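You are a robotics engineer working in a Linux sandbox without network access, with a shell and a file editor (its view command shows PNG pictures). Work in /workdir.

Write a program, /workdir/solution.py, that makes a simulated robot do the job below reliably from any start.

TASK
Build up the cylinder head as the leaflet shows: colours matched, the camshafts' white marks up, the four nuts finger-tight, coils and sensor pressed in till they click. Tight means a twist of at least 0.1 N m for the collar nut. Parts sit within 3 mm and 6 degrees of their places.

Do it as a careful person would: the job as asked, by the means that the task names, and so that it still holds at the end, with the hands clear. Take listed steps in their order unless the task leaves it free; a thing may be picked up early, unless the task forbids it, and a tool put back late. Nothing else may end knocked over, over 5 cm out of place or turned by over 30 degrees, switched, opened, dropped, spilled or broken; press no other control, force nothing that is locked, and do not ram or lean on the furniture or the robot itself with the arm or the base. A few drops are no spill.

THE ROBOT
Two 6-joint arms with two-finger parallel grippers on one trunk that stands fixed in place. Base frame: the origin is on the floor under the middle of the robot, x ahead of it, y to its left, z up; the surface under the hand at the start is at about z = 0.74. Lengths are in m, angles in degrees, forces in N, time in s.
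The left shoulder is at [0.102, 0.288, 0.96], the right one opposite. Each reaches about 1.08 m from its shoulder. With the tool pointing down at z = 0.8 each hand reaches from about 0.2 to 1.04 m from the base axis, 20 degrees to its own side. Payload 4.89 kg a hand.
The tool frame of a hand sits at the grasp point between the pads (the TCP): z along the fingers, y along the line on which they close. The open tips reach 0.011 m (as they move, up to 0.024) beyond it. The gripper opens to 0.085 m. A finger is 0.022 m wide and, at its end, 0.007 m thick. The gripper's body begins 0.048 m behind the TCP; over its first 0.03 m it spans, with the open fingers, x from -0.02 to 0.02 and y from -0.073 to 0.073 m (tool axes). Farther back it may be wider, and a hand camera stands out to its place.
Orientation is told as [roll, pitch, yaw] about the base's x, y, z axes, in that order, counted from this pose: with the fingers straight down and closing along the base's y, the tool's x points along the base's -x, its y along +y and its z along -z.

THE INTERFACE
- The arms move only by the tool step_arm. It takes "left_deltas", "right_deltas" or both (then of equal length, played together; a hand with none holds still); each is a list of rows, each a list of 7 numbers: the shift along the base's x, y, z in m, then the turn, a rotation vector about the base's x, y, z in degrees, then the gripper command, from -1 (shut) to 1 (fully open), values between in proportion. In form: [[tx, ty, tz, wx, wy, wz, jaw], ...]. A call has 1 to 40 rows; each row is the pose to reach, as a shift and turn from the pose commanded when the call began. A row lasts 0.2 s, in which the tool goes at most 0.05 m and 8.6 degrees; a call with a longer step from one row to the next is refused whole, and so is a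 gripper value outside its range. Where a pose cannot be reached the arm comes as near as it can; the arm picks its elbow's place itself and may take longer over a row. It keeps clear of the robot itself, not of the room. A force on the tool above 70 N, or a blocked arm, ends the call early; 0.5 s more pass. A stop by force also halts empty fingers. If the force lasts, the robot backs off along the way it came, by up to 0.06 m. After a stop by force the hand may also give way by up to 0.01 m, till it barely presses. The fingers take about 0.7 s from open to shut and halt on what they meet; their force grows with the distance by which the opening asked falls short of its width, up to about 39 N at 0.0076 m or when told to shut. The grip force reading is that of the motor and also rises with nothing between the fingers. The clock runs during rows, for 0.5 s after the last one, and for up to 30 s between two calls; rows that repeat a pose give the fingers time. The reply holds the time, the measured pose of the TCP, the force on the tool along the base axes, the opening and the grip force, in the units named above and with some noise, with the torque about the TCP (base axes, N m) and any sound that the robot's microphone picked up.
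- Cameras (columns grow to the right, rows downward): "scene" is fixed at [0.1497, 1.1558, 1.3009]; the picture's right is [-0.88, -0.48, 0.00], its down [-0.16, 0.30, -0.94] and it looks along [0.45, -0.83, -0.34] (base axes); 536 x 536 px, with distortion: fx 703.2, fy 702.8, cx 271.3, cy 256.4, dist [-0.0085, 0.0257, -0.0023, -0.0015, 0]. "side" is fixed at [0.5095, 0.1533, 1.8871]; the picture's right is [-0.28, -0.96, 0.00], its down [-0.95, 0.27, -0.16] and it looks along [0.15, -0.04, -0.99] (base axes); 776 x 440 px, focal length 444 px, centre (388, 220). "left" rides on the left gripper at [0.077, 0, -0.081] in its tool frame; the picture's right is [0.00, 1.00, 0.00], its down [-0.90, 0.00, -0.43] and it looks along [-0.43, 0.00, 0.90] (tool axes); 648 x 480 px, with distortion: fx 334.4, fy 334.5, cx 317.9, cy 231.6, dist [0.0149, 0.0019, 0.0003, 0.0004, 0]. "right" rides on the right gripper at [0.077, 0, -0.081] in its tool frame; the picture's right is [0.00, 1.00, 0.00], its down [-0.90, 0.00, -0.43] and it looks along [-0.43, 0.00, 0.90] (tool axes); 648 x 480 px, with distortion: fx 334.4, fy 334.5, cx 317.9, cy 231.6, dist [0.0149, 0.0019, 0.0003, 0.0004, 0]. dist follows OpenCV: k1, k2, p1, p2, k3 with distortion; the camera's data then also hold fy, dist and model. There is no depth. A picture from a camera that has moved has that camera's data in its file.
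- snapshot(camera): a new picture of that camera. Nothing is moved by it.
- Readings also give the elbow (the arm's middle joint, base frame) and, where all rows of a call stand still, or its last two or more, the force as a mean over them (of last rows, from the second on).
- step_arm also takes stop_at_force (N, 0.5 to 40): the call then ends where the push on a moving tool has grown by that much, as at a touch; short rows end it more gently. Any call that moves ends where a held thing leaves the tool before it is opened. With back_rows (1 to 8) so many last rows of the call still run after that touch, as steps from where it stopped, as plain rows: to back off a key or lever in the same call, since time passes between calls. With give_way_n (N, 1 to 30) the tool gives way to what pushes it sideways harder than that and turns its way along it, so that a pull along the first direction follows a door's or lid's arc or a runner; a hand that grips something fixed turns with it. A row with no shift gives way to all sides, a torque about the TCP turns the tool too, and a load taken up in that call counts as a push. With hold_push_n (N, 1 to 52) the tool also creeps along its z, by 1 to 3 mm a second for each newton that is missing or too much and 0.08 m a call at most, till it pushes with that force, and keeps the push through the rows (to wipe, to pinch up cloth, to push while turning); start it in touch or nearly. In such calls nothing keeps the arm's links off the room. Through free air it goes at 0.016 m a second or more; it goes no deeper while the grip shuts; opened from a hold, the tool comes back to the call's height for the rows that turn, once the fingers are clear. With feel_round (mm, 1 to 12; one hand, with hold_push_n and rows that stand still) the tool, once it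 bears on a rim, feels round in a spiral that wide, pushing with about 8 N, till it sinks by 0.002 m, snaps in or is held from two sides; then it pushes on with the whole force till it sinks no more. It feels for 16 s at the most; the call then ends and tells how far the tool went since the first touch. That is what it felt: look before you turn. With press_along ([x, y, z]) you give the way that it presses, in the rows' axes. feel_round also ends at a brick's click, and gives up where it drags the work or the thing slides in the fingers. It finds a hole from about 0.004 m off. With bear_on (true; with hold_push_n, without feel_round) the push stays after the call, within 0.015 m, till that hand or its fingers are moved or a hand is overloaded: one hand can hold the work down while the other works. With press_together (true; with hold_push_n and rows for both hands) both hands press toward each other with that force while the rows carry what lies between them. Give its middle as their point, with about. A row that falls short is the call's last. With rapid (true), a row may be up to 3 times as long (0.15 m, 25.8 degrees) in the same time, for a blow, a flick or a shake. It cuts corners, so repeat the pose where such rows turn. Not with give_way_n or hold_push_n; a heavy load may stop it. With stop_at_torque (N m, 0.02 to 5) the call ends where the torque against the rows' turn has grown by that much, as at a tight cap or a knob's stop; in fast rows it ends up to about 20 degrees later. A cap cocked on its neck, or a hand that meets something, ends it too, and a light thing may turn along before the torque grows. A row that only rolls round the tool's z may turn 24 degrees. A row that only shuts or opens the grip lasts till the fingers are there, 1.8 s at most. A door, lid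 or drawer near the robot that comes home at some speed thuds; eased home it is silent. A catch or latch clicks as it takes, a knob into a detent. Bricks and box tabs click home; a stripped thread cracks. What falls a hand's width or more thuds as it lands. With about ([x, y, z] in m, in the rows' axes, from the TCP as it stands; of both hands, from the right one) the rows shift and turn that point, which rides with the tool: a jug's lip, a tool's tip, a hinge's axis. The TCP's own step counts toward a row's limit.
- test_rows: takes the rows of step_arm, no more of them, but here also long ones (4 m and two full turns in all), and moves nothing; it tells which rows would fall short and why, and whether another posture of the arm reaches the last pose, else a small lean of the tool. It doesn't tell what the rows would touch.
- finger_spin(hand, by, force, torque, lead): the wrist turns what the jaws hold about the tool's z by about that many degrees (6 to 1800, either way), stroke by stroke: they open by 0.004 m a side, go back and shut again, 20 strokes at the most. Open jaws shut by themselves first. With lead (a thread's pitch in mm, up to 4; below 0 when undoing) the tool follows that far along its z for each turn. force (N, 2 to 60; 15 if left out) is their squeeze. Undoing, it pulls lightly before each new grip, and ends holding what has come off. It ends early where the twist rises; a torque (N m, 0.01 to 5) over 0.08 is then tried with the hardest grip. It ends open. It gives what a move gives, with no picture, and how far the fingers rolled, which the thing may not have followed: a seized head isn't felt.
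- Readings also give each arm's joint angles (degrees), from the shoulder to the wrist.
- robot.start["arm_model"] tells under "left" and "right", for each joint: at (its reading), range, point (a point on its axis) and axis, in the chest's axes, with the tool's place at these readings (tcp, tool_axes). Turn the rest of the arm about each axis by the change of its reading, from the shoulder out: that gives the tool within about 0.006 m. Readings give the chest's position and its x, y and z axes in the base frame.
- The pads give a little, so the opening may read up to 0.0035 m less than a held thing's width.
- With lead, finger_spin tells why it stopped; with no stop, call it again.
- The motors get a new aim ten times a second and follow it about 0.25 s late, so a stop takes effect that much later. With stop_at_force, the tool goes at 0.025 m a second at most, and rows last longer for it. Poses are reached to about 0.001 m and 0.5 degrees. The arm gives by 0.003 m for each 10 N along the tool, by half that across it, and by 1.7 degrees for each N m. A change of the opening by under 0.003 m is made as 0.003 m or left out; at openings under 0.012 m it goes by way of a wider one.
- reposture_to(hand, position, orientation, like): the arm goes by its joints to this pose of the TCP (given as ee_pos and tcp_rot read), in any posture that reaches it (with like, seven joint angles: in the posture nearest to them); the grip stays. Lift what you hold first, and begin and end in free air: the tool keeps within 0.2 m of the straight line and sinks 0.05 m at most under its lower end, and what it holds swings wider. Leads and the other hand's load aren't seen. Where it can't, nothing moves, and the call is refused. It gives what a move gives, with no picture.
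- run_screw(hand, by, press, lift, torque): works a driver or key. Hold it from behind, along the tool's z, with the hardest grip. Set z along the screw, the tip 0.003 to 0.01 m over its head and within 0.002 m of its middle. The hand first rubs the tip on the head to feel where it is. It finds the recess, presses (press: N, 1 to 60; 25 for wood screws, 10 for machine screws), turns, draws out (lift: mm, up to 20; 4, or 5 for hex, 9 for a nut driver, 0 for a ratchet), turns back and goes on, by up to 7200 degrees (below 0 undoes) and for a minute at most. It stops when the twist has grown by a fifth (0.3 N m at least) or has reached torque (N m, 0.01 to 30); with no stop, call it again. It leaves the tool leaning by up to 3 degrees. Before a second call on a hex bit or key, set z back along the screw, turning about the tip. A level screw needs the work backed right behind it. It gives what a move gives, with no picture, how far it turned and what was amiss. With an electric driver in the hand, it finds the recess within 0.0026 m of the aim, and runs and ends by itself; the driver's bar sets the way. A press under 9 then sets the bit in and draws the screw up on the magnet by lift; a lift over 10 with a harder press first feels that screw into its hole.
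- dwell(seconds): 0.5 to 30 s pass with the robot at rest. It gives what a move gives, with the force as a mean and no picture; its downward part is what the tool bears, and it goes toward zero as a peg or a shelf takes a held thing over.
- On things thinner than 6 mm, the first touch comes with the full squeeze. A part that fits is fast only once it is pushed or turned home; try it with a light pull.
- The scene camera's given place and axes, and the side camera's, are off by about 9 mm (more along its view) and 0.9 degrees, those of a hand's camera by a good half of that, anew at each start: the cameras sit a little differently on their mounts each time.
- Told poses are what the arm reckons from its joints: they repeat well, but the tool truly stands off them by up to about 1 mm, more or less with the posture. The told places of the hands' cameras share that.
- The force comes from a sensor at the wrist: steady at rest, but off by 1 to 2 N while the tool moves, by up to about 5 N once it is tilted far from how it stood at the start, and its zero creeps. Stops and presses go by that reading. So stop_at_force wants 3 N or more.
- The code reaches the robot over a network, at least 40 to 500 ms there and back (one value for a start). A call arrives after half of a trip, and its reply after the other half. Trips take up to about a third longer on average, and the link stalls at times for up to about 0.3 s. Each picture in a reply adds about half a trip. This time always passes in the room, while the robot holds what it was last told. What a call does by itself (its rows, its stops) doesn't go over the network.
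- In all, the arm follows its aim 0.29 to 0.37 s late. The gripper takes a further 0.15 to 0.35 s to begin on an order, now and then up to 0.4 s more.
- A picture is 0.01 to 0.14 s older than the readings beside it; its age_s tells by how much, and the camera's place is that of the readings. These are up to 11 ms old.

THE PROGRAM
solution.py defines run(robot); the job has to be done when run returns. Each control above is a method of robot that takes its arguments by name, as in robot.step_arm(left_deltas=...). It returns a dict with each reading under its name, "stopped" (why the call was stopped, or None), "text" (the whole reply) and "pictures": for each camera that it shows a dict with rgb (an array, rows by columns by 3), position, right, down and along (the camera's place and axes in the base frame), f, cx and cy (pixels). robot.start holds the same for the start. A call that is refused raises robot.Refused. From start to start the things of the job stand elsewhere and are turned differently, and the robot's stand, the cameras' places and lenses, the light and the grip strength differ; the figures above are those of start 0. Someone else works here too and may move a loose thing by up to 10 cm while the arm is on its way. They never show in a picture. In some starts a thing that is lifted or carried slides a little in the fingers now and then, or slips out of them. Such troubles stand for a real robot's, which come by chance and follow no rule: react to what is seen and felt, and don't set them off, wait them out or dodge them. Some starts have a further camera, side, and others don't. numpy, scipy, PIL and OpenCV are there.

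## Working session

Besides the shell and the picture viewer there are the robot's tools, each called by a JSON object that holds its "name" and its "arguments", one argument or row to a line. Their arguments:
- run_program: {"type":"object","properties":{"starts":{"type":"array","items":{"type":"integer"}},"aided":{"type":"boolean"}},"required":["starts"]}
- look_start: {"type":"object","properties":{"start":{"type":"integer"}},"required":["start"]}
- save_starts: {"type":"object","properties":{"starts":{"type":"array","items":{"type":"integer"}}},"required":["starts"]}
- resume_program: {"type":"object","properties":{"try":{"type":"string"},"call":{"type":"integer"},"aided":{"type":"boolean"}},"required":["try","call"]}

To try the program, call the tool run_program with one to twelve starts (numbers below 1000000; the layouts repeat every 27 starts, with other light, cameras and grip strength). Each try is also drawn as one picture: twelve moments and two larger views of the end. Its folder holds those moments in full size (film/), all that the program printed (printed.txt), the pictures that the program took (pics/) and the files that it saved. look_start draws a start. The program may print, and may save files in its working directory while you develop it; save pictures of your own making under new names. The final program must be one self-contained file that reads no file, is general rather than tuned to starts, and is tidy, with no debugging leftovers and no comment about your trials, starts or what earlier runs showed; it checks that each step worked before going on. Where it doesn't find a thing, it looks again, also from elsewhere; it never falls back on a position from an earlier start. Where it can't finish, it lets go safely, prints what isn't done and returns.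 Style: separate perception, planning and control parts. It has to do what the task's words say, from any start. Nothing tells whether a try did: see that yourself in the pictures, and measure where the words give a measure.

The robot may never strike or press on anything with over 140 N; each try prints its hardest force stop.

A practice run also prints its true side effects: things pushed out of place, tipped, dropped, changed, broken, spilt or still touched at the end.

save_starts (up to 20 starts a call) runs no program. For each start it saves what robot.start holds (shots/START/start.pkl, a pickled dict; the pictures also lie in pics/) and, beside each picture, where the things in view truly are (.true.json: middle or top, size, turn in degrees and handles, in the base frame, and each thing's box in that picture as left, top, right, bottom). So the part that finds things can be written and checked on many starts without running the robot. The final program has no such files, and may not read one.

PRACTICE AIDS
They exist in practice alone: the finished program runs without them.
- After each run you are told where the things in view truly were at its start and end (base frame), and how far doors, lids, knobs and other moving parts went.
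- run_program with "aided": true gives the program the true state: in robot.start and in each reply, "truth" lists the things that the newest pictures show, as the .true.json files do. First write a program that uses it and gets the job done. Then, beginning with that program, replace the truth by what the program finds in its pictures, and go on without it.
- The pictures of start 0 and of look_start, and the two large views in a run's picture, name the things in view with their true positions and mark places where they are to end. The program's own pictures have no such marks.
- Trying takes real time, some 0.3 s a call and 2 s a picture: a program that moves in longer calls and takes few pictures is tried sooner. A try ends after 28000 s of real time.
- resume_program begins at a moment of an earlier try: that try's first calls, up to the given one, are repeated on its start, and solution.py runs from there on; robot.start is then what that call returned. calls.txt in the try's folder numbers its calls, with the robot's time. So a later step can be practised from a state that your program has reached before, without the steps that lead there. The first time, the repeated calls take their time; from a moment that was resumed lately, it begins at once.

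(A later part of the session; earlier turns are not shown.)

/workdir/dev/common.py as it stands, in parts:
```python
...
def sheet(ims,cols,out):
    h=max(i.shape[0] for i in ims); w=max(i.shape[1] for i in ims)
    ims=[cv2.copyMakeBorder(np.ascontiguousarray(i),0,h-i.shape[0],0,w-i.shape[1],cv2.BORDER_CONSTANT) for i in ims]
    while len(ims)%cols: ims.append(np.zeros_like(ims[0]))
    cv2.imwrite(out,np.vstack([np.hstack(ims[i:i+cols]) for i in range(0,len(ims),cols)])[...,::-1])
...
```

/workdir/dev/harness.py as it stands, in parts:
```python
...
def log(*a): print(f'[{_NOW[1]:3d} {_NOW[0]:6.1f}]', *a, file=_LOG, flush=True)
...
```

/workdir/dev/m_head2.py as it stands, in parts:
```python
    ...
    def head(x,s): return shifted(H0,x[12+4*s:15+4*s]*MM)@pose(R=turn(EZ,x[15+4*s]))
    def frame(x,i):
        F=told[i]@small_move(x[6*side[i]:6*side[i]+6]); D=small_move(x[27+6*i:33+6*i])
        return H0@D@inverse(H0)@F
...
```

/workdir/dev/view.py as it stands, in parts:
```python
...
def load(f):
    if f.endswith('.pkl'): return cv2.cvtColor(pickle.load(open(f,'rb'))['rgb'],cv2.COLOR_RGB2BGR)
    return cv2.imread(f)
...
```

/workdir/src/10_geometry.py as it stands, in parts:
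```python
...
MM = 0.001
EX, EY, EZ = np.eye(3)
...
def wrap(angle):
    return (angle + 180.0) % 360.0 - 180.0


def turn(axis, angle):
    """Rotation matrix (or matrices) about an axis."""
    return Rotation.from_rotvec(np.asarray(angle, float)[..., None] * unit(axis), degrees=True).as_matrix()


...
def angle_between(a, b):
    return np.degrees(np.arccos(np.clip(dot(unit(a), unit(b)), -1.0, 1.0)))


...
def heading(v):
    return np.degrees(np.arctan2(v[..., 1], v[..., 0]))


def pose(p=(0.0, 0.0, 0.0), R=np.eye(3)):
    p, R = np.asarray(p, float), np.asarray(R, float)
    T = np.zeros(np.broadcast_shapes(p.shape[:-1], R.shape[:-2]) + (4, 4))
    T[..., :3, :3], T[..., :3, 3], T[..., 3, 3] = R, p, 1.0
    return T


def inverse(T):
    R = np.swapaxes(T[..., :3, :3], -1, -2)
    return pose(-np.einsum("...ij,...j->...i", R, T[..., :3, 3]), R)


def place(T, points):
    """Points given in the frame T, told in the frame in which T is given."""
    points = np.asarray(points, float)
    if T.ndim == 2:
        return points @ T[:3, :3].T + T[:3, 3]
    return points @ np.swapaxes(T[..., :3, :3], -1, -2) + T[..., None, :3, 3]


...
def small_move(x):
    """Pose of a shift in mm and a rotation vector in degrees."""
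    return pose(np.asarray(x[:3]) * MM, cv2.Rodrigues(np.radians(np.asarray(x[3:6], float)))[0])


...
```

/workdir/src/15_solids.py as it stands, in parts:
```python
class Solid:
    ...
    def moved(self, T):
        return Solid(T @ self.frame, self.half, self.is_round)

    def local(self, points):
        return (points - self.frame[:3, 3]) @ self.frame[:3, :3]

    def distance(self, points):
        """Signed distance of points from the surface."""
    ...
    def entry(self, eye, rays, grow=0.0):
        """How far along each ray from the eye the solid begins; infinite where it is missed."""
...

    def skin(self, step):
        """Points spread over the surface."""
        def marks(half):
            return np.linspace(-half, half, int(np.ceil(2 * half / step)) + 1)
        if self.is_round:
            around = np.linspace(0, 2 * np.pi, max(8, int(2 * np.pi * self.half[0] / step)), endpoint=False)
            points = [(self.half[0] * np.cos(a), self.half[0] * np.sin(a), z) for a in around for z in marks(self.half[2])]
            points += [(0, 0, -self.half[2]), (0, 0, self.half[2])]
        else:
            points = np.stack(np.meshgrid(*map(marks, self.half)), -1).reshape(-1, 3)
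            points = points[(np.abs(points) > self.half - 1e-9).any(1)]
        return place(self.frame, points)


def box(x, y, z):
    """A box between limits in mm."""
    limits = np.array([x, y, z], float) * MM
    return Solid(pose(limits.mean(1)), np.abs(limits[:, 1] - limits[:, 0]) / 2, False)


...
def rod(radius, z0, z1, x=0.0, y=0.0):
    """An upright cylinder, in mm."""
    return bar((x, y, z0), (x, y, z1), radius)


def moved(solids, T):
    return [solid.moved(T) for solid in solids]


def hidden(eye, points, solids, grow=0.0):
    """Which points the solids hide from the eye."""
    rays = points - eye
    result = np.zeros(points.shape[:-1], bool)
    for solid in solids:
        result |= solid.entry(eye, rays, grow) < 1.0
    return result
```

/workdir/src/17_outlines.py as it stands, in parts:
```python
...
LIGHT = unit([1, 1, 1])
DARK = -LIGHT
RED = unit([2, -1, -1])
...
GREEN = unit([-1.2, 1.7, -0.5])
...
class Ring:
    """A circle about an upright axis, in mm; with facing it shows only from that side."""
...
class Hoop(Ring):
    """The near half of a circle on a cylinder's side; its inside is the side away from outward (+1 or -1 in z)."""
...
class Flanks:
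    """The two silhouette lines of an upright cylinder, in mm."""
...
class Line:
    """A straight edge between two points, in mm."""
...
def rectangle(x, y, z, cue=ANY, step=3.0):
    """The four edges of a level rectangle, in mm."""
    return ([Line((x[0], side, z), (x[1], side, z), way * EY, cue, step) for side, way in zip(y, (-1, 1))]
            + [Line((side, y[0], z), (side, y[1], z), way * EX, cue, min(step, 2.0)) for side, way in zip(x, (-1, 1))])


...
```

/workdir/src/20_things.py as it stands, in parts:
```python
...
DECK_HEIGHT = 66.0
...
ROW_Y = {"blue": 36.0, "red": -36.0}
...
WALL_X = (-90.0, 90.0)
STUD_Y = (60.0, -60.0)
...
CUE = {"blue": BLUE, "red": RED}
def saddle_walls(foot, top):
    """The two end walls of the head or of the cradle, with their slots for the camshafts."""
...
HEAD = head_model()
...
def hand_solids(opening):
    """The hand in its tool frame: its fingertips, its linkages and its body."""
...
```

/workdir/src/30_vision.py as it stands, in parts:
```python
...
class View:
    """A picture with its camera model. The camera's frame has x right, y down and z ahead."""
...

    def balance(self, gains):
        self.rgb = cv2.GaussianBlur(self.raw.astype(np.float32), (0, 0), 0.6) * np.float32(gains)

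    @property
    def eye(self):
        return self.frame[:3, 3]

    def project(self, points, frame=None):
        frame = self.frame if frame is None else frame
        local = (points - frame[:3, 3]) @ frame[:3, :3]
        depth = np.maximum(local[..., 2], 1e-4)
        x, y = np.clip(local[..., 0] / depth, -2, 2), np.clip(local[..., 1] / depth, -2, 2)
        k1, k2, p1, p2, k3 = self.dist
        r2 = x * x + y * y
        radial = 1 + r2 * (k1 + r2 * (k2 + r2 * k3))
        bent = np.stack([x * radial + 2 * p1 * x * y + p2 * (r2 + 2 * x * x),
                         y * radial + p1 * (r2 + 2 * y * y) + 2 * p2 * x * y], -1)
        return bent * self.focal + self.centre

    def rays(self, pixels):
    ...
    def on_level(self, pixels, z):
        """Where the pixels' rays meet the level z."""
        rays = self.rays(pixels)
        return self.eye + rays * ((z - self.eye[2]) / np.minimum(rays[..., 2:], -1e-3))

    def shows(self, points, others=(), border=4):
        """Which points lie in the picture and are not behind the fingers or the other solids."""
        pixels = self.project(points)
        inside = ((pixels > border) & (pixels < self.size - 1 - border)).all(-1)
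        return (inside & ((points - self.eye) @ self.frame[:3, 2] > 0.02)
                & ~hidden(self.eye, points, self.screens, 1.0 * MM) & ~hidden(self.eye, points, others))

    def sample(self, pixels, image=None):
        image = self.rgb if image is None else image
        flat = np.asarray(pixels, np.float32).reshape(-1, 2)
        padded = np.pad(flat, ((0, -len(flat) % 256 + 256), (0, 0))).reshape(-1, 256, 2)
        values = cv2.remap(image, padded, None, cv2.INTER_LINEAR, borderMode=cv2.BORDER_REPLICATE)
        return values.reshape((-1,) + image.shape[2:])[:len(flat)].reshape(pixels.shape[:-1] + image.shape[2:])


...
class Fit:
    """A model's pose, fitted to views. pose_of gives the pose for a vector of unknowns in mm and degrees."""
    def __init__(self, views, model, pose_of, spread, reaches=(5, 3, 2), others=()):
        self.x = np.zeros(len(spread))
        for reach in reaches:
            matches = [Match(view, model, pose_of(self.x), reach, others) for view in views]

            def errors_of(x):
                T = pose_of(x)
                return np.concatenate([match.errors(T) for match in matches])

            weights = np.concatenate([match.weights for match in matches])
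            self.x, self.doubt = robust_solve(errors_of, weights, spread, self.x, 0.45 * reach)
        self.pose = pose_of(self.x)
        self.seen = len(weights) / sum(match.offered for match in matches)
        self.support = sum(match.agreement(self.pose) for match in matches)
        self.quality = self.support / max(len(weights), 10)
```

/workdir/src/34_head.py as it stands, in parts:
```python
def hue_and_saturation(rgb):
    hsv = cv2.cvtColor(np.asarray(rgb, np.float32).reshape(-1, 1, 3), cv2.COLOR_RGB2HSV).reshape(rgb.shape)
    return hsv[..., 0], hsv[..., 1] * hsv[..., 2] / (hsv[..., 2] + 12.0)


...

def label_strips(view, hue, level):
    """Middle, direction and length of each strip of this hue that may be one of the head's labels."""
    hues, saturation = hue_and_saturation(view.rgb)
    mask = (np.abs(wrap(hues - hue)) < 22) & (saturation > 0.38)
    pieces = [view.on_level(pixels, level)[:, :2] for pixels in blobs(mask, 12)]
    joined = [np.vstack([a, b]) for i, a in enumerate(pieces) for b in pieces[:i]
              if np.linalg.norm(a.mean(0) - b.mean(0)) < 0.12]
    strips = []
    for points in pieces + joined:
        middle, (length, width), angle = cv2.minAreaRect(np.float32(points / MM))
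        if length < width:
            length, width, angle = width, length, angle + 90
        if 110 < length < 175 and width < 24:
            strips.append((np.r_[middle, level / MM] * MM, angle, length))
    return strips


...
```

View /workdir/pics/a.png

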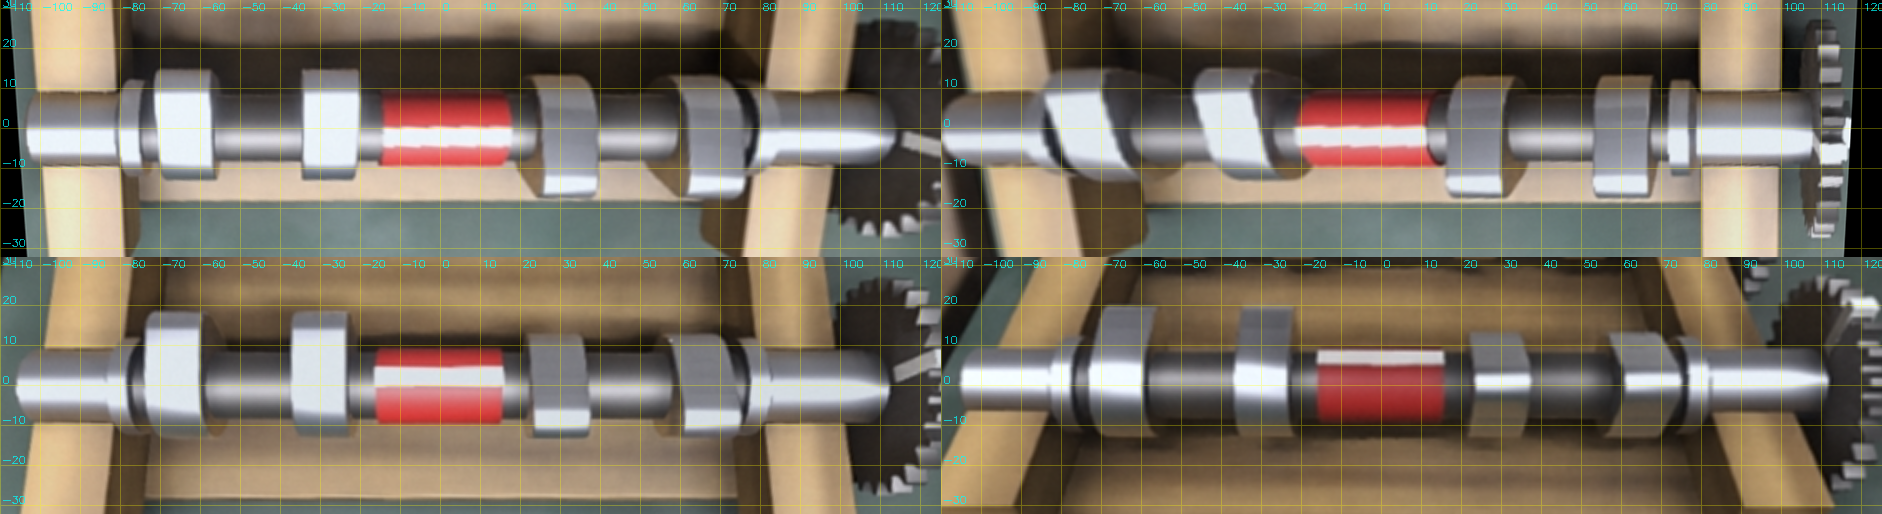

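```bash
cd /workdir && cat >> dev/common.py <<'E'
def run_views(run,cal=None,idx=None):
    rec=pickle.load(open(f'{run}/rec.pkl','rb')); files=[f for f in sorted(glob.glob(f'{run}/pics/*.png'),key=lambda f:int(os.path.basename(f).split('_')[0])) if '/000_' not in f]; out=[]
    for i,(r,f) in enumerate(zip(rec,files)):
        if idx is not None and i not in idx: continue
        p=json.load(open(f[:-4]+'.json')); p['rgb']=cv2.imread(f)[...,::-1].copy()
        mount,gains=(cal[r['side']][0],cal[r['side']][2]) if cal and r['side'] in cal else (r['mount'],r['gains'])
        t,l,_=hand_solids(r['opening']); v=View(p,r['tool']@mount,gains,moved(t+l,r['tool'])); v.tool=r['tool']; v.side=r['side']; v.index=i; v.rec=r; out.append(v)
    return out
def truth(n):
    d={}
    for f in glob.glob(f'/workdir/shots/{n}/pics/*.true.json'):
        for t in json.load(open(f))['things']: d[(t['name'],tuple(t['centre']))]=t
    return list(d.values())
def surveys():
    for run in sorted(glob.glob('runs/00[56]_*'),key=lambda r:int(r.split('start')[1])):
        cal=pickle.load(open(f'{run}/cal.pkl','rb')); n=int(run.split('start')[1])
        H=list(cal.values())[-1][1].copy(); H[:3,3]=np.mean([c[1][:3,3] for c in cal.values()],0)
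        yield n,run_views(run,cal),H
E
cat > dev/t_col.py <<'E'
exec(open('dev/common.py').read())
S={}
for n,views,H in surveys():
    print(n,{v.side:np.round(v.rgb.mean((0,1))/v.raw.mean((0,1)),2).tolist() for v in views},len(truth(n)))
    for t in truth(n):
        c=np.array(t['centre']); name=t['name']
        if 'tappet' in name: P=c+[[0,0,0.012]]
        elif 'nut' in name: P=c+np.array([[0.005,0,0.007],[-0.005,0,0.007],[0,0.005,0.007],[0,-0.005,0.007],[0,0,0]])
        elif 'bridge' in name: P=c+[[0,0,0.01]]
        else:
            a=turn(EZ,t['yaw']); P=c+np.array([[-0.009,0.006,0.005],[-0.009,-0.006,0.005]])@a.T
        for v in views:
            ok=v.shows(P,moved(HEAD.solids,H))
            if ok.any(): S.setdefault(name,[]).extend(v.sample(v.project(P[ok])))
    for v in views[:6]:
        P=place(H,np.c_[np.random.uniform(-0.3,0.3,200),np.random.uniform(-0.15,0.12,200),np.full(200,-0.066)])
        ok=v.shows(P,moved(HEAD.solids,H)); S.setdefault('bench',[]).extend(v.sample(v.project(P[ok])))
for k,c in S.items():
    c=np.array(c); h,s=hue_and_saturation(c); m=np.degrees(np.angle(np.mean(np.exp(1j*np.radians(h))*s))); q=[1,5,25,50,75,95,99]
    print(k,len(c),'\n hue',np.percentile(m+wrap(h-m),q),'\n sat',np.percentile(s,q),'\n val',np.percentile(c.max(1),q))
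E
python3 dev/t_col.py
```

```text
0 {'left': [1.0, 1.0, 0.99], 'right': [0.9, 1.02, 1.1]} 16
1 {'left': [0.96, 1.01, 1.03], 'right': [0.97, 1.01, 1.03]} 16
2 {'left': [0.94, 1.01, 1.06], 'right': [0.94, 1.0, 1.06]} 16
3 {'left': [1.01, 1.0, 0.99], 'right': [0.99, 1.01, 1.0]} 16
4 {'left': [0.94, 1.01, 1.06], 'right': [0.95, 1.01, 1.05]} 16
7 {'left': [0.94, 1.02, 1.05], 'right': [0.94, 1.01, 1.06]} 16
8 {'left': [0.94, 1.01, 1.05], 'right': [0.93, 1.02, 1.06]} 16
10 {'right': [0.95, 1.01, 1.05], 'left': [0.95, 1.01, 1.04]} 16
13 {'left': [0.98, 1.01, 1.0], 'right': [0.98, 1.02, 1.01]} 16
14 {'left': [0.96, 1.01, 1.03], 'right': [0.94, 1.01, 1.06]} 16
15 {'left': [0.95, 1.02, 1.03], 'right': [0.96, 1.02, 1.03]} 16
16 {'left': [0.97, 1.02, 1.02], 'right': [0.95, 1.02, 1.04]} 16
17 {'left': [0.91, 1.03, 1.07], 'right': [0.96, 1.02, 1.03]} 16
25 {'left': [0.92, 1.01, 1.08], 'right': [0.95, 1.0, 1.06]} 16
red-dot tappet 417 
 hue [-21.43  -9.5   -5.29  -3.59  -2.12   0.29   0.93] 
 sat [0.12 0.22 0.35 0.42 0.5  0.66 0.69] 
 val [146.92 187.5  223.51 235.11 241.66 250.15 256.8 ]
red-band camshaft 174 
 hue [-151.74  -10.79   -1.09   -0.08    0.74    2.57    4.69] 
 sat [0.04 0.11 0.42 0.53 0.6  0.64 0.66] 
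 val [109.84 124.47 156.44 205.48 226.6  240.89 261.29]
blue-dot tappet 395 
 hue [-149.88 -144.87 -139.82 -137.41 -136.04 -135.09 -134.33] 
 sat [0.27 0.32 0.44 0.51 0.59 0.71 0.72] 
 val [167.03 201.66 235.19 251.   262.98 269.67 273.86]
blue-band camshaft 179 
 hue [-158.49 -149.14 -139.38 -136.75 -135.53 -134.01 -131.02] 
 sat [0.07 0.13 0.33 0.53 0.61 0.65 0.67] 
 val [ 88.67 138.23 179.55 222.9  244.27 266.18 269.93]
bearing bridge 241 
 hue [-230.88 -185.55 -150.36 -140.2  -134.77  -98.35   13.6 ] 
 sat [0.   0.01 0.02 0.04 0.06 0.11 0.11] 
 val [ 90.28  97.52 119.61 151.44 234.96 269.04 270.22]
collar nut 2000 
 hue [ 33.67  43.24  45.89  49.46  66.12 161.16 192.94] 
 sat [0.03 0.05 0.2  0.42 0.52 0.61 0.67] 
 val [ 37.27  65.79 109.99 153.44 206.9  246.95 256.46]
bench 6784 
 hue [  2.98  31.02 160.58 165.52 169.29 199.71 232.76] 
 sat [0.02 0.06 0.11 0.13 0.15 0.33 0.41] 
 val [ 20.42  56.17 103.27 124.42 147.05 220.12 259.85]
```

```bash
cd /workdir && cat > src/32_tints.py <<'E'
def hue_and_saturation(rgb):
    hsv = cv2.cvtColor(np.asarray(rgb, np.float32).reshape(-1, 1, 3), cv2.COLOR_RGB2HSV).reshape(rgb.shape)
    return hsv[..., 0], hsv[..., 1] * hsv[..., 2] / (hsv[..., 2] + 12.0)


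def disc(diameter):
    size = 2 * int(diameter / 2) + 1
    return cv2.getStructuringElement(cv2.MORPH_ELLIPSE, (size, size))


def tint_masks(rgb, pixel_size):
    """Which pixels have each of the tints by which things are noticed."""
    hue, saturation = hue_and_saturation(cv2.GaussianBlur(rgb, (0, 0), 0.7))
    value = rgb.max(-1)

    def near(middle, width, least):
        return (np.abs(wrap(hue - middle)) < width) & (saturation > least)

    bench = near(160, 32, 0.065) & (saturation < 0.34)
    around = cv2.morphologyEx(value, cv2.MORPH_CLOSE, disc(min(13 * MM / pixel_size, 41)))
    return {"red": near(354, 21, 0.17), "blue": near(220, 20, 0.22), "green": near(135, 24, 0.36),
            "brass": near(50, 10, 0.3), "wood": near(31, 11, 0.22), "grey": ~bench & (saturation < 0.2),
            "white": (saturation < 0.16) & (value > 0.66 * np.percentile(value, 99)) & ~bench,
            "hole": value < 0.55 * around}


def blobs(mask, least=6):
    """The pixel lists of a mask's connected regions."""
    count, labels, stats, _ = cv2.connectedComponentsWithStats(mask.astype(np.uint8))
    found = []
    for label in np.flatnonzero(stats[1:, 4] >= least) + 1:
        left, top, width, height = stats[label, :4]
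        rows, columns = np.nonzero(labels[top:top + height, left:left + width] == label)
        found.append(np.stack([columns + left, rows + top], -1).astype(float))
    return found


E
python3 - <<'E'
s=open('/workdir/src/34_head.py').read()
s=s[s.index('def label_strips'):]
open('/workdir/src/34_head.py','w').write(s)
E
cat > dev/t_tint.py <<'E'
exec(open('dev/common.py').read())
col=dict(grey=(90,90,90),white=(255,255,255),wood=(150,90,30),red=(255,0,0),blue=(0,0,255),green=(0,255,0),brass=(255,255,0),hole=(255,0,255))
ims=[]
for n,views,H in surveys():
    if n in (15,17,25):
        for v in (views[0],views[4]):
            m=tint_masks(v.rgb,(v.eye[2]-0.75)/334); o=np.zeros_like(v.raw)
            for k,c in col.items(): o[m[k]]=c
            ims+=[v.raw,o]
sheet([cv2.resize(i,None,fx=0.75,fy=0.75,interpolation=cv2.INTER_AREA) for i in ims],4,'pics/a.png')
E
python3 dev/t_tint.py
```

```text
(no output)
```

View /workdir/pics/a.png

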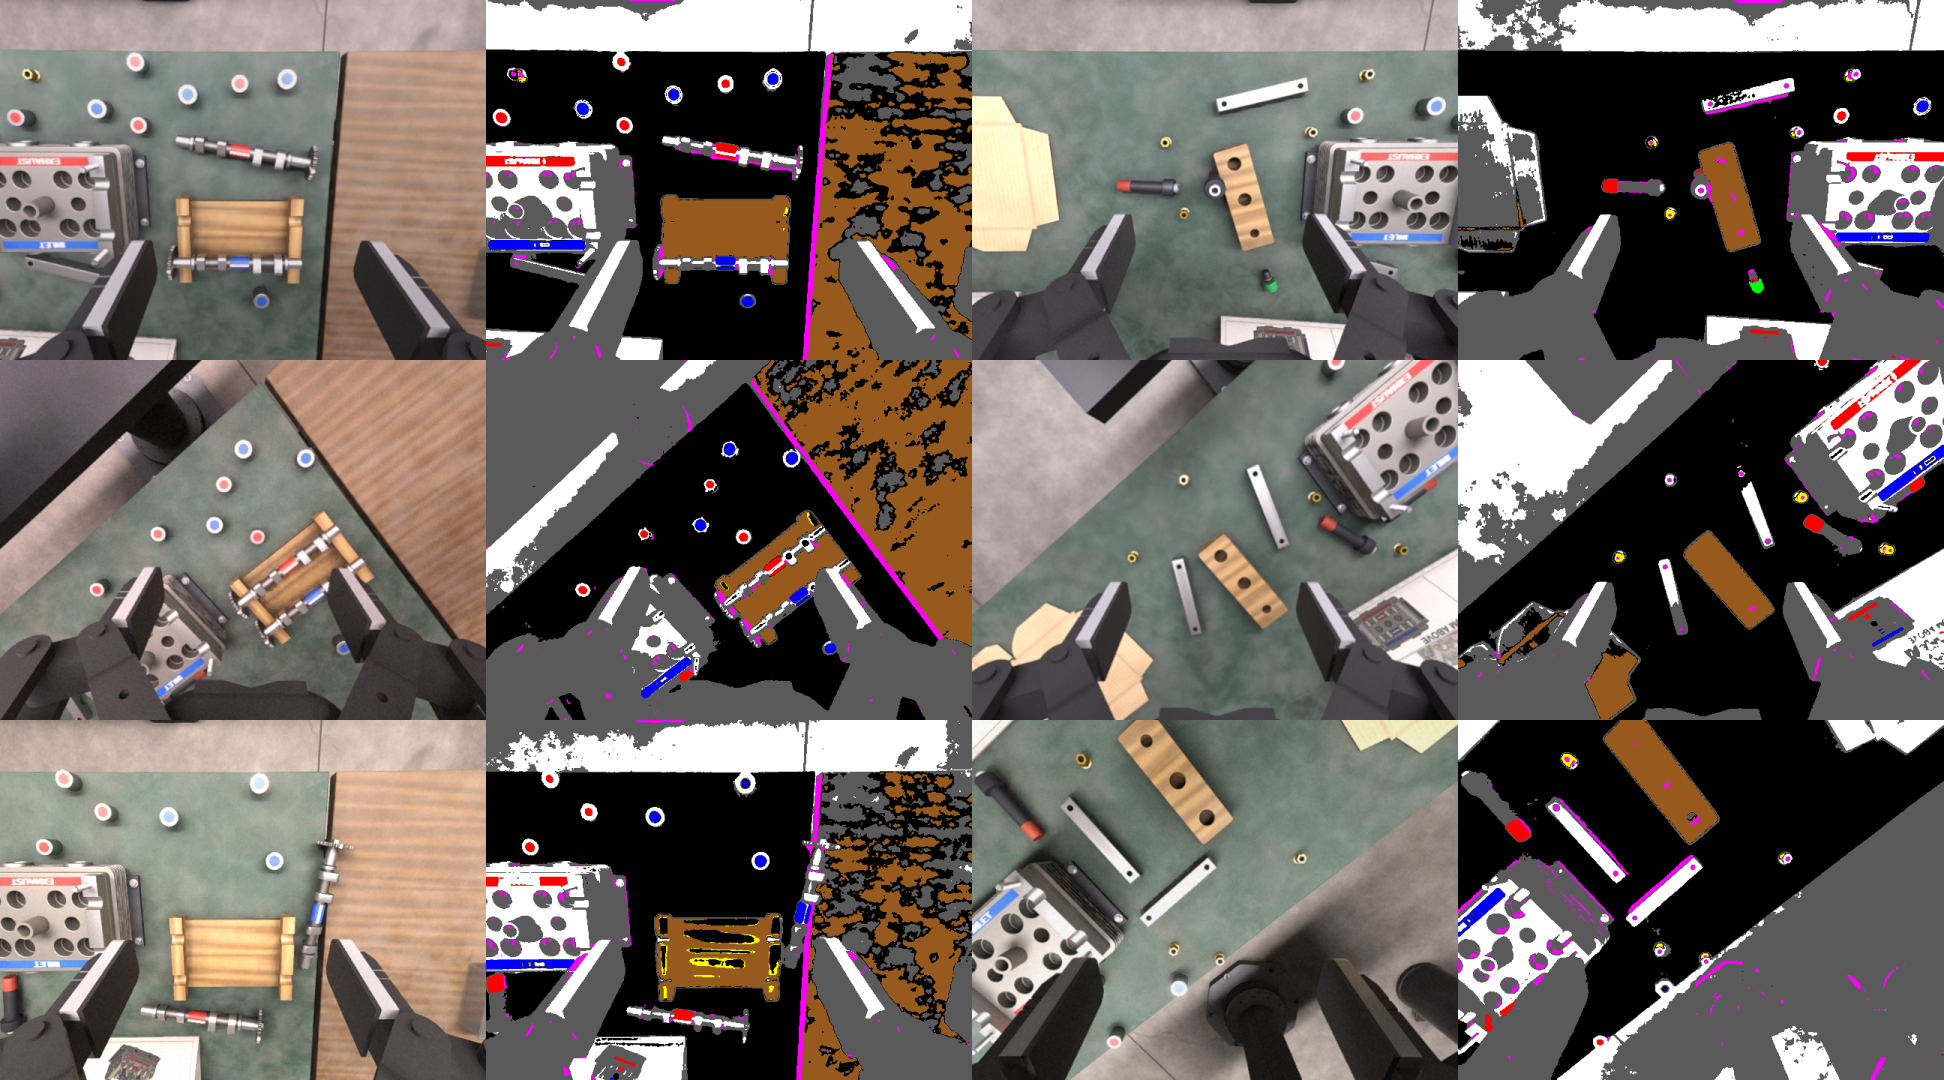

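```bash
cd /workdir && python3 - <<'E'
s=open('src/32_tints.py').read()
s=s.replace('"wood": near(31, 11, 0.22), "grey": ~bench & (saturation < 0.2),','"wood": near(35, 16, 0.22), "grey": ~bench & (saturation < 0.2),')
s=s.replace('"hole": value < 0.55 * around}','"hole": value < 0.68 * around, "bench": bench}')
open('src/32_tints.py','w').write(s)
s=open('src/15_solids.py').read()
s=s[:s.index('def hidden')]+'''def hidden(eye, points, solids, grow=0.0):
    """Which points the solids hide from the eye."""
    rays = points - eye
    result = np.zeros(points.shape[:-1], bool)
    if len(solids) and result.size:
        middle = rays.reshape(-1, 3).mean(0)
        centres = np.array([solid.frame[:3, 3] for solid in solids]) - eye
        share = (np.array([solid.radius for solid in solids]) + 2 * abs(grow)) / np.linalg.norm(centres, axis=1)
        cones = np.where(share < 1, np.degrees(np.arcsin(np.minimum(share, 1))), 180)
        for i in np.flatnonzero(angle_between(centres, middle) - cones < angle_between(rays, middle).max()):
            result |= solids[i].entry(eye, rays, grow) < 1.0
    return result


'''
open('src/15_solids.py','w').write(s)
E
cat > src/22_parts.py <<'E'
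class Kind(Model):
    """A sort of loose thing.

    It is noticed by a blob of its tint, which lies about its mark. rests are the poses in which it may
    lie on a level top, the usual ones first, and spots tell which tints show where, to find its heading.
    """

    def __init__(self, name, count, solids, outlines, tint, mark, rests, spots=(), usual=1, sway=0.5):
        super().__init__(solids, outlines)
        self.name, self.count, self.tint, self.mark = name, count, tint, np.array(mark) * MM
        self.rests, self.usual, self.sway = rests, usual, sway
        self.spots = [(tint, np.array(points, float) * MM, weight) for tint, points, weight in spots]
        self.skin = np.concatenate([solid.skin(8 * MM) for solid in solids])
        self.middle = (self.skin.min(0) + self.skin.max(0)) / 2
        self.radius = np.linalg.norm(self.skin - self.middle, axis=1).max()


def resting(height, pitch=90.0, axis=EY):
    """A pose on a level top, with the thing's z raised by pitch above the level and its x pointing up."""
    return pose(height * MM * EZ, turn(axis, pitch - 90))


def grid(xs, ys, zs):
    return np.stack(np.meshgrid(xs, ys, zs), -1).reshape(-1, 3)


def tappet(colour, radius, dot_radius):
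    outlines = [Ring(radius - 0.3, 24), Ring(dot_radius, 24, CUE[colour], facing=1), Flanks(radius, 2, 22, step=3.0)]
    return Kind(f"{colour} tappet", 4, [rod(radius, 0, 24)], outlines, colour, (0, 0, 24),
                [resting(0), resting(radius, 0), resting(24, -90)])


def camshaft(colour):
    solids = [rod(9.2, -15.2, 15.2), rod(8.3, -75, 75), rod(9.3, 79, 106.3), rod(9.3, -100.5, -79),
              rod(11.5, 75, 79), rod(11.5, -79, -75), rod(26.5, 106.3, 112.4)]
    outlines = [Flanks(9.2, -13, 13, CUE[colour]), Ring(9.3, -100.5, count=16)]
    outlines += [Ring(25, z, count=32) for z in (106.3, 112.4)]
    for way in (-1, 1):
        outlines += [Hoop(9.2, 15.2 * way, way, CUE[colour]), Hoop(11.5, 79 * way, way, count=16),
                     Flanks(9.3, 82 * way, 98 * way, step=3.0), Flanks(8.3, 37 * way, 53 * way, step=3.0)]
        for z in (28 * way, 62 * way):
            solids += [rod(12.5, z - 6, z + 6)]
            outlines += [Hoop(12.5, z + 6 * side, side, count=16) for side in (-1, 1)]
    shaft = grid([0], [0], [*range(-96, -18, 8), *range(20, 100, 8)])
    return Kind(f"{colour} camshaft", 1, solids, outlines, colour, (0, 0, 0),
                [resting(32.3, 0), resting(18, 4.6), resting(43, 0)],
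                [("grey", shaft, 1.0), ("grey", grid([0], [-20, -14, 14, 20], [109]), 0.3)], usual=3, sway=8.0)


def timing_marks(colour):
    """The white stripe on a camshaft's band and the white tooth of its sprocket."""
    return ([Line((9.6, 2.6 * way, -14), (9.6, 2.6 * way, 14), -way * EY, CUE[colour], 1.5) for way in (-1, 1)]
            + [Line((27.3, 2 * way, 106.3), (27.3, 2 * way, 112.4), way * EY, LIGHT, 1.0) for way in (-1, 1)])


def bridge():
    outlines = [Ring(4.1, z, DARK, 0, y, 12, facing) for y in STUD_Y for z, facing in ((20, 1), (0, -1))]
    outlines += [Line((9.85 * way, -68, 20), (9.85 * way, 68, 20), way * EX, step=5.0) for way in (-1, 1)]
    outlines += [Line((-7, 71.3 * way, 20), (7, 71.3 * way, 20), way * EY) for way in (-1, 1)]
    spots = [("hole", [(0, -60, 20)], 0.4), ("grey", grid([-5, 5], range(-48, 49, 12), [20]), 1.0),
             ("bench", grid([-22, 22], range(-48, 49, 24), [20]), 0.3)]
    return Kind("bridge", 2, [box((-10, 10), (-73, 73), (0, 20))], outlines, "hole", (0, 60, 20), [resting(0)], spots)


def nut():
    corners = [7.7 * turn(EZ, angle) @ EX + 14 * EZ for angle in range(0, 361, 60)]
    outlines = [Line(a, b, (a + b) * [1, 1, 0], step=1.9) for a, b in zip(corners, corners[1:])]
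    outlines += [Ring(3.9, 14, DARK, count=16, facing=1), Ring(3.9, 0, DARK, count=16, facing=-1), Ring(8.7, 1.0)]
    return Kind("nut", 4, [rod(6.7, 2, 14), rod(8.7, 0, 2)], outlines, "brass", (0, 0, 8),
                [resting(0), resting(8.6, -8), resting(14, -90)])


def sensor():
    outlines = [Flanks(7, 4, 12), Flanks(11.8, 21, 37, GREEN), Ring(11.8, 20), Ring(11.8, 38), Ring(6.5, 44, count=16),
                Ring(5.6, 0, count=16), Hoop(7.3, 12.5, -1, RED, 16), Hoop(7.3, 15.5, 1, RED, 16)]
    spots = [("bench", grid([0], [-3, 3], [3, 8, 13]), -1.0), ("green", grid([0], [-9, 9], [23, 29, 35]), 1.0)]
    return Kind("sensor", 1, [rod(7, 2, 20), rod(5.6, 0, 2), rod(11.8, 20, 38), rod(6.5, 38, 44)], outlines,
                "green", (0, 0, 29), [resting(12, 0), resting(0), resting(44, -90)], spots, sway=1.5)


def coil():
    outlines = [Flanks(9.8, 3, 18, RED), Ring(9.8, 0), Hoop(9.8, 21, 1, RED), Flanks(9.75, 24, 72, step=3.0),
                Flanks(15, 79, 92, step=3.0), Ring(15, 76.5), Ring(15, 94), Ring(7.5, 101, count=16)]
    return Kind("coil", 2, [rod(9.8, 0, 76.5), rod(15, 76.5, 94), rod(7.5, 94, 101)], outlines, "red", (0, 0, 10.5),
                [resting(10, 3.5), resting(0), resting(101, -90)],
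                [("grey", grid([0], [-5, 5], range(27, 92, 8)), 1.0)], sway=2.0)


def block():
    outlines = rectangle((-88, 88), (-28, 28), 32, step=4.0)
    outlines += [Ring(radius, 32, DARK, x, count=16) for x, radius in ((-62, 10.9), (0, 10.9), (62, 7.6))]
    around = [*grid(range(-80, 81, 32), [-46, 46], [32]), *grid([-106, 106], [-18, 0, 18], [32])]
    spots = [("wood", grid(range(-80, 81, 32), [-20, 20], [32]), 1.0), ("wood", around, -1.0)]
    return Kind("block", 1, [box((-88, 88), (-28, 28), (0, 32))], outlines, "wood", (0, 0, 32), [resting(0)], spots)


def cradle():
    solids, outlines = saddle_walls(0, 32)
    inside = [*grid(WALL_X, [-64, -14, 0, 14, 64], [32]), *grid(range(-66, 67, 33), [-10, 10], [8])]
    around = [*grid(range(-50, 51, 25), [-76, 76], [8]), *grid([-122, 122], [-70, 0, 70], [32])]
    return Kind("cradle", 1, solids + [box((-80, 80), (-60, 60), (0, 8))], outlines, "wood", (0, 0, 20), [resting(0)],
                [("wood", inside, 1.0), ("wood", around, -1.0)])


def leaflet():
    lean = pose(R=turn(EX, 60))
    corners = place(lean, [(-215, 0, 0), (215, 0, 0), (215, 306, 0), (-215, 306, 0)])
    outlines = [Line(a, b, np.cross(b - a, lean[:3, 2]), LIGHT, 8.0) for a, b in zip(corners, np.roll(corners, -1, 0))]
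    rim = [*grid(range(-200, 201, 40), [9], [0]), *grid([-206, 206], range(30, 300, 40), [0])]
    around = [*grid(range(-200, 201, 40), [-18], [0]), *grid([-230, 230], range(30, 300, 40), [0])]
    solids = moved([box((-215, 215), (0, 306), (-6, 0))], lean) + [box((-215, 215), (153, 300), (0, 262))]
    return Kind("leaflet", 1, solids, outlines, "white", (0, 0, 0), [resting(0)],
                [("white", place(lean, rim), 1.0), ("white", place(lean, around), -1.0)])


TAPPETS = {"blue": tappet("blue", 14.0, 8.0), "red": tappet("red", 12.5, 7.1)}
CAMSHAFTS = {colour: camshaft(colour) for colour in ROW_Y}
BRIDGE, NUT, SENSOR, COIL = bridge(), nut(), sensor(), coil()
BLOCK, CRADLE, LEAFLET = block(), cradle(), leaflet()
PARTS = [*TAPPETS.values(), *CAMSHAFTS.values(), BRIDGE, NUT, SENSOR, COIL]


E
python3 - <<'E'
s=open('/workdir/src/30_vision.py').read()
s=s.replace('''    def balance(self, gains):
        self.rgb = cv2.GaussianBlur(self.raw.astype(np.float32), (0, 0), 0.6) * np.float32(gains)
''','''    def balance(self, gains):
        self.rgb = cv2.GaussianBlur(self.raw.astype(np.float32), (0, 0), 0.6) * np.float32(gains)

    def pixel_size(self, point):
        return max((point - self.eye) @ self.frame[:3, 2], 0.05) / self.focal[0]
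''')
s=s.replace('''    def sample(self, pixels, image=None):''','''    def covered(self, solids, grow=0.0):
        """The mask of the pixels that these solids cover."""
        mask = np.zeros(self.size[::-1], np.uint8)
        for solid in solids:
            points = place(inverse(self.frame), solid.corners(grow))
            ahead, behind = points[points[:, 2] >= 0.03], points[points[:, 2] < 0.03]
            steps = behind[None] - ahead[:, None]
            cuts = ahead[:, None] + steps * (0.03 - ahead[:, None, 2:]) / steps[..., 2:]
            if len(ahead):
                pixels = self.project(place(self.frame, np.concatenate([ahead, cuts.reshape(-1, 3)])))
                cv2.fillConvexPoly(mask, cv2.convexHull(np.int32(np.round(pixels))), 1)
        return mask > 0

    def sample(self, pixels, image=None):''')
s=s.replace('''        x, y = np.clip(local[..., 0] / depth, -2, 2), np.clip(local[..., 1] / depth, -2, 2)
        k1, k2, p1, p2, k3 = self.dist
        r2 = x * x + y * y
        radial = 1 + r2 * (k1 + r2 * (k2 + r2 * k3))
        bent = np.stack([x * radial + 2 * p1 * x * y + p2 * (r2 + 2 * x * x),
                         y * radial + p1 * (r2 + 2 * y * y) + 2 * p2 * x * y], -1)
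        return bent * self.focal + self.centre
''','''        flat = local[..., :2] / depth[..., None]
        x, y = np.clip(flat[..., 0], -1.2, 1.2), np.clip(flat[..., 1], -1.2, 1.2)
        k1, k2, p1, p2, k3 = self.dist
        r2 = x * x + y * y
        radial = r2 * (k1 + r2 * (k2 + r2 * k3))
        bend = np.stack([x * radial + 2 * p1 * x * y + p2 * (r2 + 2 * x * x),
                         y * radial + p1 * (r2 + 2 * y * y) + 2 * p2 * x * y], -1)
        return (flat + bend) * self.focal + self.centre
''')
s=s.replace('''        self.seen = len(weights)''','''        self.count = len(weights)
        self.seen = len(weights)''')
open('/workdir/src/30_vision.py','w').write(s)
s=open('/workdir/src/15_solids.py').read()
s=s.replace('''    def skin(self, step):''','''    def corners(self, grow=0.0):
        """Points whose hull is the solid."""
        angles = np.radians(np.arange(0, 360, 22.5) if self.is_round else np.arange(45, 360, 90))
        ring = np.stack([np.cos(angles), np.sin(angles)], -1) * (1.0 if self.is_round else np.sqrt(2))
        return place(self.frame, np.array([(x, y, z) for x, y in ring for z in (-1, 1)]) * (self.half + grow))

    def skin(self, step):''')
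open('/workdir/src/15_solids.py','w').write(s)
E
cat > src/36_finding.py <<'E'
class Thing:
    """One thing in the scene. A part that has a seat sits in the head."""

    def __init__(self, kind, T, quality=1.0):
        self.kind, self.pose, self.quality, self.seat = kind, T, quality, None

    @property
    def solids(self):
        return moved(self.kind.solids, self.pose)

    @property
    def middle(self):
        return place(self.pose, self.kind.middle)

    def overlaps(self, other):
        if np.linalg.norm(self.middle - other.middle) > self.kind.radius + other.kind.radius:
            return False
        return any(solid.distance(np.array([core.frame[:3, 3] for core in b.solids])).min() < -1.5 * MM
                   for a, b in ((self, other), (other, self)) for solid in a.solids)


def solids_of(things):
    return [solid for thing in things for solid in thing.solids]


def free_moves(T, centre):
    """The poses that lie shifted from T and turned about a point of the thing, along and about the base's axes."""
    pivot = pose(place(T, centre))
    rest = inverse(pivot) @ T
    return lambda x: pivot @ small_move(x) @ rest


def reaches_for(views, point, slack):
    """Search widths in pixels, narrowing from this slack."""
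    first = np.clip(slack / min(view.pixel_size(point) for view in views), 2.0, 16.0)
    return np.geomspace(first, 2.0, 2 + int(np.log(first / 2) / 0.5))


def refit(kind, T, views, others, slack=4 * MM, sway=None):
    """A thing's pose, fitted anew from about T."""
    sway = kind.sway if sway is None else sway
    side = 2 * slack / MM
    spread = (side, side, sway, sway, sway, np.degrees(2 * slack / kind.radius))
    return Fit(views, kind, free_moves(T, kind.middle), spread, reaches_for(views, T[:3, 3], slack), others)


class Survey:
    """Finds things on the bench in a set of views. known are the solids of all that needs no finding."""

    def __init__(self, views, head, known):
        self.views, self.head, self.known = views, head, list(known)
        self.level = head[2, 3] - DECK_HEIGHT * MM
        self.found = []
        self.tints, self.open = {}, {}
        for view in views:
            self.tints[view] = tint_masks(view.rgb, (view.eye[2] - self.level) / view.focal[0])
            self.open[view] = ~view.covered(view.screens + self.known, 1.5 * MM)
            self.open[view][[0, -1]] = self.open[view][:, [0, -1]] = False

    def seeing(self, point):
        return [view for view in self.views if view.shows(point[None], self.known, -30)[0]]

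    def tint_scores(self, kind, poses, views):
        """How well the tints at a kind's spots agree with each of these poses, from -1 to 1."""
        total = np.zeros(len(poses))
        for tint, points, weight in kind.spots:
            votes, voters = 0.0, 0.0
            for view in views:
                columns, rows = np.moveaxis(np.clip(view.project(place(poses, points)) + 0.5, 0, view.size - 1).astype(int), -1, 0)
                voters = voters + self.open[view][rows, columns]
                votes = votes + self.open[view][rows, columns] * (2.0 * self.tints[view][tint][rows, columns] - 1)
            total += weight * np.mean(votes / np.maximum(voters, 1), axis=1)
        return total / sum(abs(weight) for _, _, weight in kind.spots)

    def in_zone(self, points):
        return (np.abs(place(inverse(self.head), points)[..., :2] - ZONE_MIDDLE) < ZONE_HALF).all(-1)

    def sweep(self, kind, places, yaws):
        """Finds a large thing by trying it at all these places and headings."""
        poses = pose(places[:, None], turn(EZ, yaws)[None]).reshape(-1, 4, 4)
        scores = np.concatenate([self.tint_scores(kind, batch, self.views)
                                 for batch in np.array_split(poses, len(poses) // 2000 + 1)])
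        fits = [refit(kind, T, self.views, self.known, 10 * MM) for T in poses[np.argsort(-scores)[:4]]]
        fits = [fit for fit in fits if fit.quality > 0.25 and self.tint_scores(kind, fit.pose[None], self.views)[0] > 0.4]
        if not fits:
            return None
        fit = max(fits, key=lambda fit: fit.support)
        return Thing(kind, fit.pose, fit.quality)

    def find_leaflet(self):
        places = place(self.head, grid(range(-210, 211, 14), range(100, 440, 12), [-DECK_HEIGHT]) * MM)
        return self.sweep(LEAFLET, places, heading(self.head[:3, 0]) + np.arange(-28, 29, 4.0))

    def find_wooden(self, kind):
        places = place(self.head, grid(range(-560, 561, 11), range(-330, 430, 11), [-DECK_HEIGHT]) * MM)
        spots = Kind("", 1, kind.solids, [], "", kind.mark, [], [("wood", grid([-31, 31], [0], [kind.mark[2] / MM]), 1.0),
                                                                  ("wood", grid([-31, 31], [0], [kind.mark[2] / MM]) @ turn(EZ, 90), 1.0)])
        places = places[self.tint_scores(spots, pose(places), self.views) > -0.3]
        return self.sweep(kind, places, np.arange(0, 180, 7.5)) if len(places) else None

    def seeds(self, view, mask, least, most):
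        """The middles of the mask's blobs that measure between these areas in square mm."""
        size = (view.eye[2] - self.level) / view.focal[0]
        mask = cv2.morphologyEx(np.uint8(mask & self.open[view]), cv2.MORPH_CLOSE, disc(6 * MM / size))
        found = []
        for pixels in blobs(mask, 4):
            area = len(pixels) * (view.pixel_size(view.on_level(pixels.mean(0), self.level)) / MM) ** 2
            if least < area < most:
                found.append(pixels.mean(0))
        return found

    def guesses(self, kind, view, pixel, mark, rests):
        """The likeliest poses of a thing whose mark shows at this pixel."""
        for rest in rests:
            height = place(rest, mark)[2]
            point = view.on_level(pixel, self.level + height)
            if not self.in_zone(point):
                continue
            yaws = np.arange(0.0, 360.0, 4.0)
            poses = pose(point, turn(EZ, yaws)) @ pose(R=rest[:3, :3]) @ pose(-mark)
            if abs(rest[2, 2]) > 0.9 and kind is not BRIDGE:
                yield from poses[[0, 7]] if kind is NUT else poses[:1]
            elif not kind.spots:
                yield from poses[::10]
            else:
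                scores = self.tint_scores(kind, poses, [view])
                scores = (np.roll(scores, 1) + 2 * scores + np.roll(scores, -1)) / 4
                peaks = np.flatnonzero((scores >= np.roll(scores, 1)) & (scores > np.roll(scores, -1))
                                       & (scores > max(scores.max() - 0.4, 0.25)))
                yield from poses[peaks[np.argsort(-scores[peaks])[:3]]]

    def attempt(self, kind, view, pixel, mark, rests):
        """The best fit of a kind to a blob, checked in all views, or None."""
        fits = [refit(kind, T, [view], self.known) for T in self.guesses(kind, view, pixel, mark, rests)]
        fits = sorted((fit for fit in fits if fit.quality > 0.3 and fit.count > 15), key=lambda fit: -fit.support)[:3]
        fits = [refit(kind, fit.pose, [view] + [v for v in self.seeing(place(fit.pose, kind.middle)) if v is not view],
                      self.known, max(3, kind.sway) * MM) for fit in fits]
        return max(fits, key=lambda fit: fit.support, default=None)

    def find_parts(self, wanted):
        """Finds up to the wanted number of each kind of part."""
        candidates = []
        for view in self.views:
            for tint, least, most in (("blue", 30, 900), ("red", 30, 900), ("green", 60, 900), ("brass", 15, 500), ("hole", 12, 110)):
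                kinds = [kind for kind in wanted if kind.tint == tint and wanted[kind]]
                for pixel in self.seeds(view, self.tints[view][tint], least, most) if kinds else ():
                    sure = solids_of(thing for thing in candidates if thing.quality > 0.62)
                    if hidden(view.eye, view.on_level(pixel, self.level)[None], sure).any():
                        continue
                    for kind in kinds:
                        fit = self.attempt(kind, view, pixel, kind.mark, kind.rests[:kind.usual])
                        if fit:
                            candidates.append(Thing(kind, fit.pose, fit.quality))
                            candidates[-1].fit = fit
        return candidates


ZONE_MIDDLE, ZONE_HALF = np.array([0.0, 0.05]), np.array([0.56, 0.4])


E
cat > dev/t_find.py <<'E'
exec(open('dev/common.py').read())
sel=list(map(int,sys.argv[1:]))
for n,views,H in surveys():
    if sel and n not in sel: continue
    t0=time.time(); views=views[:6]; known=moved(HEAD.solids,H)
    S=Survey(views,H,known); L=S.find_leaflet(); t1=time.time()
    rel=lambda T:(place(inverse(H),T[:3,3])[:2]*1000).round().tolist()+[round(wrap(heading(T[:3,0])-heading(H[:3,0])))]
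    S=Survey(views,H,known+(L.solids if L else [])); B=S.find_wooden(BLOCK); C=S.find_wooden(CRADLE); t2=time.time()
    cands=S.find_parts({k:k.count for k in PARTS}); t3=time.time()
    print(n,[(x.kind.name,rel(x.pose),round(x.quality,2)) if x else None for x in (L,B,C)],np.round([t1-t0,t2-t1,t3-t2],1))
    tr=truth(n); o={}
    for c in sorted(cands,key=lambda c:-c.quality):
        d=[np.linalg.norm(c.middle[:2]-t['centre'][:2]) for t in tr if c.kind.name.split()[-1] in t['name'] and c.kind.name.split()[0] in t['name']]
        o.setdefault(c.kind.name,[]).append(f"{c.quality:.2f}/{c.fit.count}"+(f"[{min(d)*1000:.0f}]" if d else ''))
    for k in sorted(o): print('   ',k,' '.join(o[k][:8]))
E
python3 dev/t_find.py 0 1 15 25
```

```text
0 [('leaflet', [-118.0, 261.0, -17], np.float64(0.72)), ('block', [320.0, 41.0, 90], np.float64(0.9)), ('cradle', [-289.0, 54.0, -179], np.float64(0.58))] [0.8 2.4 2.7]
    blue camshaft 0.58/536[3] 0.57/539[3] 0.52/516[14] 0.34/522[7]
    blue tappet 0.93/67[0] 0.82/186[1] 0.74/124[1] 0.67/124[1] 0.27/186[174]
    bridge 0.91/258[1] 0.81/317[1] 0.26/118[206] 0.25/214[554] 0.25/149[599] 0.24/103[226] 0.24/221[537] 0.23/132[614]
    coil 0.85/196 0.64/457 0.50/195 0.37/458 0.25/365
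    nut 0.92/116[1] 0.79/177[1] 0.78/198[1] 0.67/168[1] 0.62/170[2]
    red camshaft 0.59/499[3] 0.41/483[4] 0.40/516[2] 0.32/479[14]
    red tappet 0.89/65[2] 0.78/186[0] 0.67/186[3] 0.66/186[3] 0.53/186[2] 0.27/117[392] 0.24/124[382]
    sensor 0.71/192
1 [('leaflet', [-113.0, 264.0, 7], np.float64(0.78)), ('block', [320.0, 40.0, 90], np.float64(0.89)), ('cradle', [-274.0, 99.0, -168], np.float64(0.93))] [0.8 2.4 1.4]
    blue camshaft 0.63/538[2]
    blue tappet 0.88/171[1] 0.88/227[0] 0.87/234[1] 0.86/248[0] 0.30/186[192]
    bridge 0.83/210[1] 0.81/291[1] 0.36/244[282] 0.34/61[417] 0.22/297[14]
    coil 0.74/323 0.71/230 0.31/418
    nut 0.85/172[0] 0.84/172[0] 0.77/283[1] 0.75/116[1] 0.21/171[495]
    red camshaft 0.71/408[2]
    red tappet 0.95/124[1] 0.94/186[1] 0.86/185[1] 0.85/248[1]
    sensor 0.65/299
15 [('leaflet', [57.0, 272.0, -4], np.float64(0.76)), ('block', [227.0, 14.0, 107], np.float64(0.92)), ('cradle', [-275.0, 75.0, 180], np.float64(0.89))] [0.7 2.3 2.3]
    blue camshaft 0.68/536[2]
    blue tappet 0.87/186[1] 0.83/124[1] 0.81/126[0] 0.75/248[1]
    bridge 0.82/259[1] 0.75/187[1] 0.32/96[503] 0.31/237[393] 0.30/300[328] 0.29/281[352] 0.23/227[190] 0.22/220[427]
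    coil 0.67/303 0.33/446 0.29/452 0.26/391
    nut 0.86/117[0] 0.74/172[0] 0.67/115[1] 0.62/172[0] 0.36/172[4] 0.31/113[7] 0.22/172[7]
    red camshaft 0.60/626[2] 0.58/574[2] 0.46/645[2] 0.37/543[8]
    red tappet 0.92/95[0] 0.91/208[1] 0.85/124[1] 0.82/186[1] 0.21/95[386]
    sensor 0.73/296
25 [('leaflet', [3.0, 243.0, 0], np.float64(0.69)), ('block', [319.0, 41.0, 90], np.float64(0.97)), ('cradle', [-275.0, 75.0, -180], np.float64(0.83))] [0.7 2.4 3. ]
    blue camshaft 0.50/333[16] 0.38/345[28]
    blue tappet 0.80/177[0] 0.79/129[1] 0.78/180[1] 0.77/166[1]
    bridge 0.92/258[1] 0.90/288[1] 0.36/86[625] 0.31/287[490] 0.29/110[213] 0.29/153[187] 0.28/65[260] 0.28/303[456]
    coil 0.79/400 0.79/164 0.38/393 0.29/392 0.24/446
    nut 0.86/174[1] 0.78/170[1] 0.75/227[1] 0.74/116[1] 0.44/170[5] 0.40/125[577] 0.39/226[4] 0.35/171[9]
    red camshaft 0.53/615[2] 0.39/634[2] 0.39/640[3] 0.33/618[9]
    red tappet 0.96/179[0] 0.94/62[1] 0.83/152[0] 0.83/186[1] 0.47/62[65] 0.41/97[402] 0.23/234[163] 0.21/186[167]
    sensor 0.60/168
```

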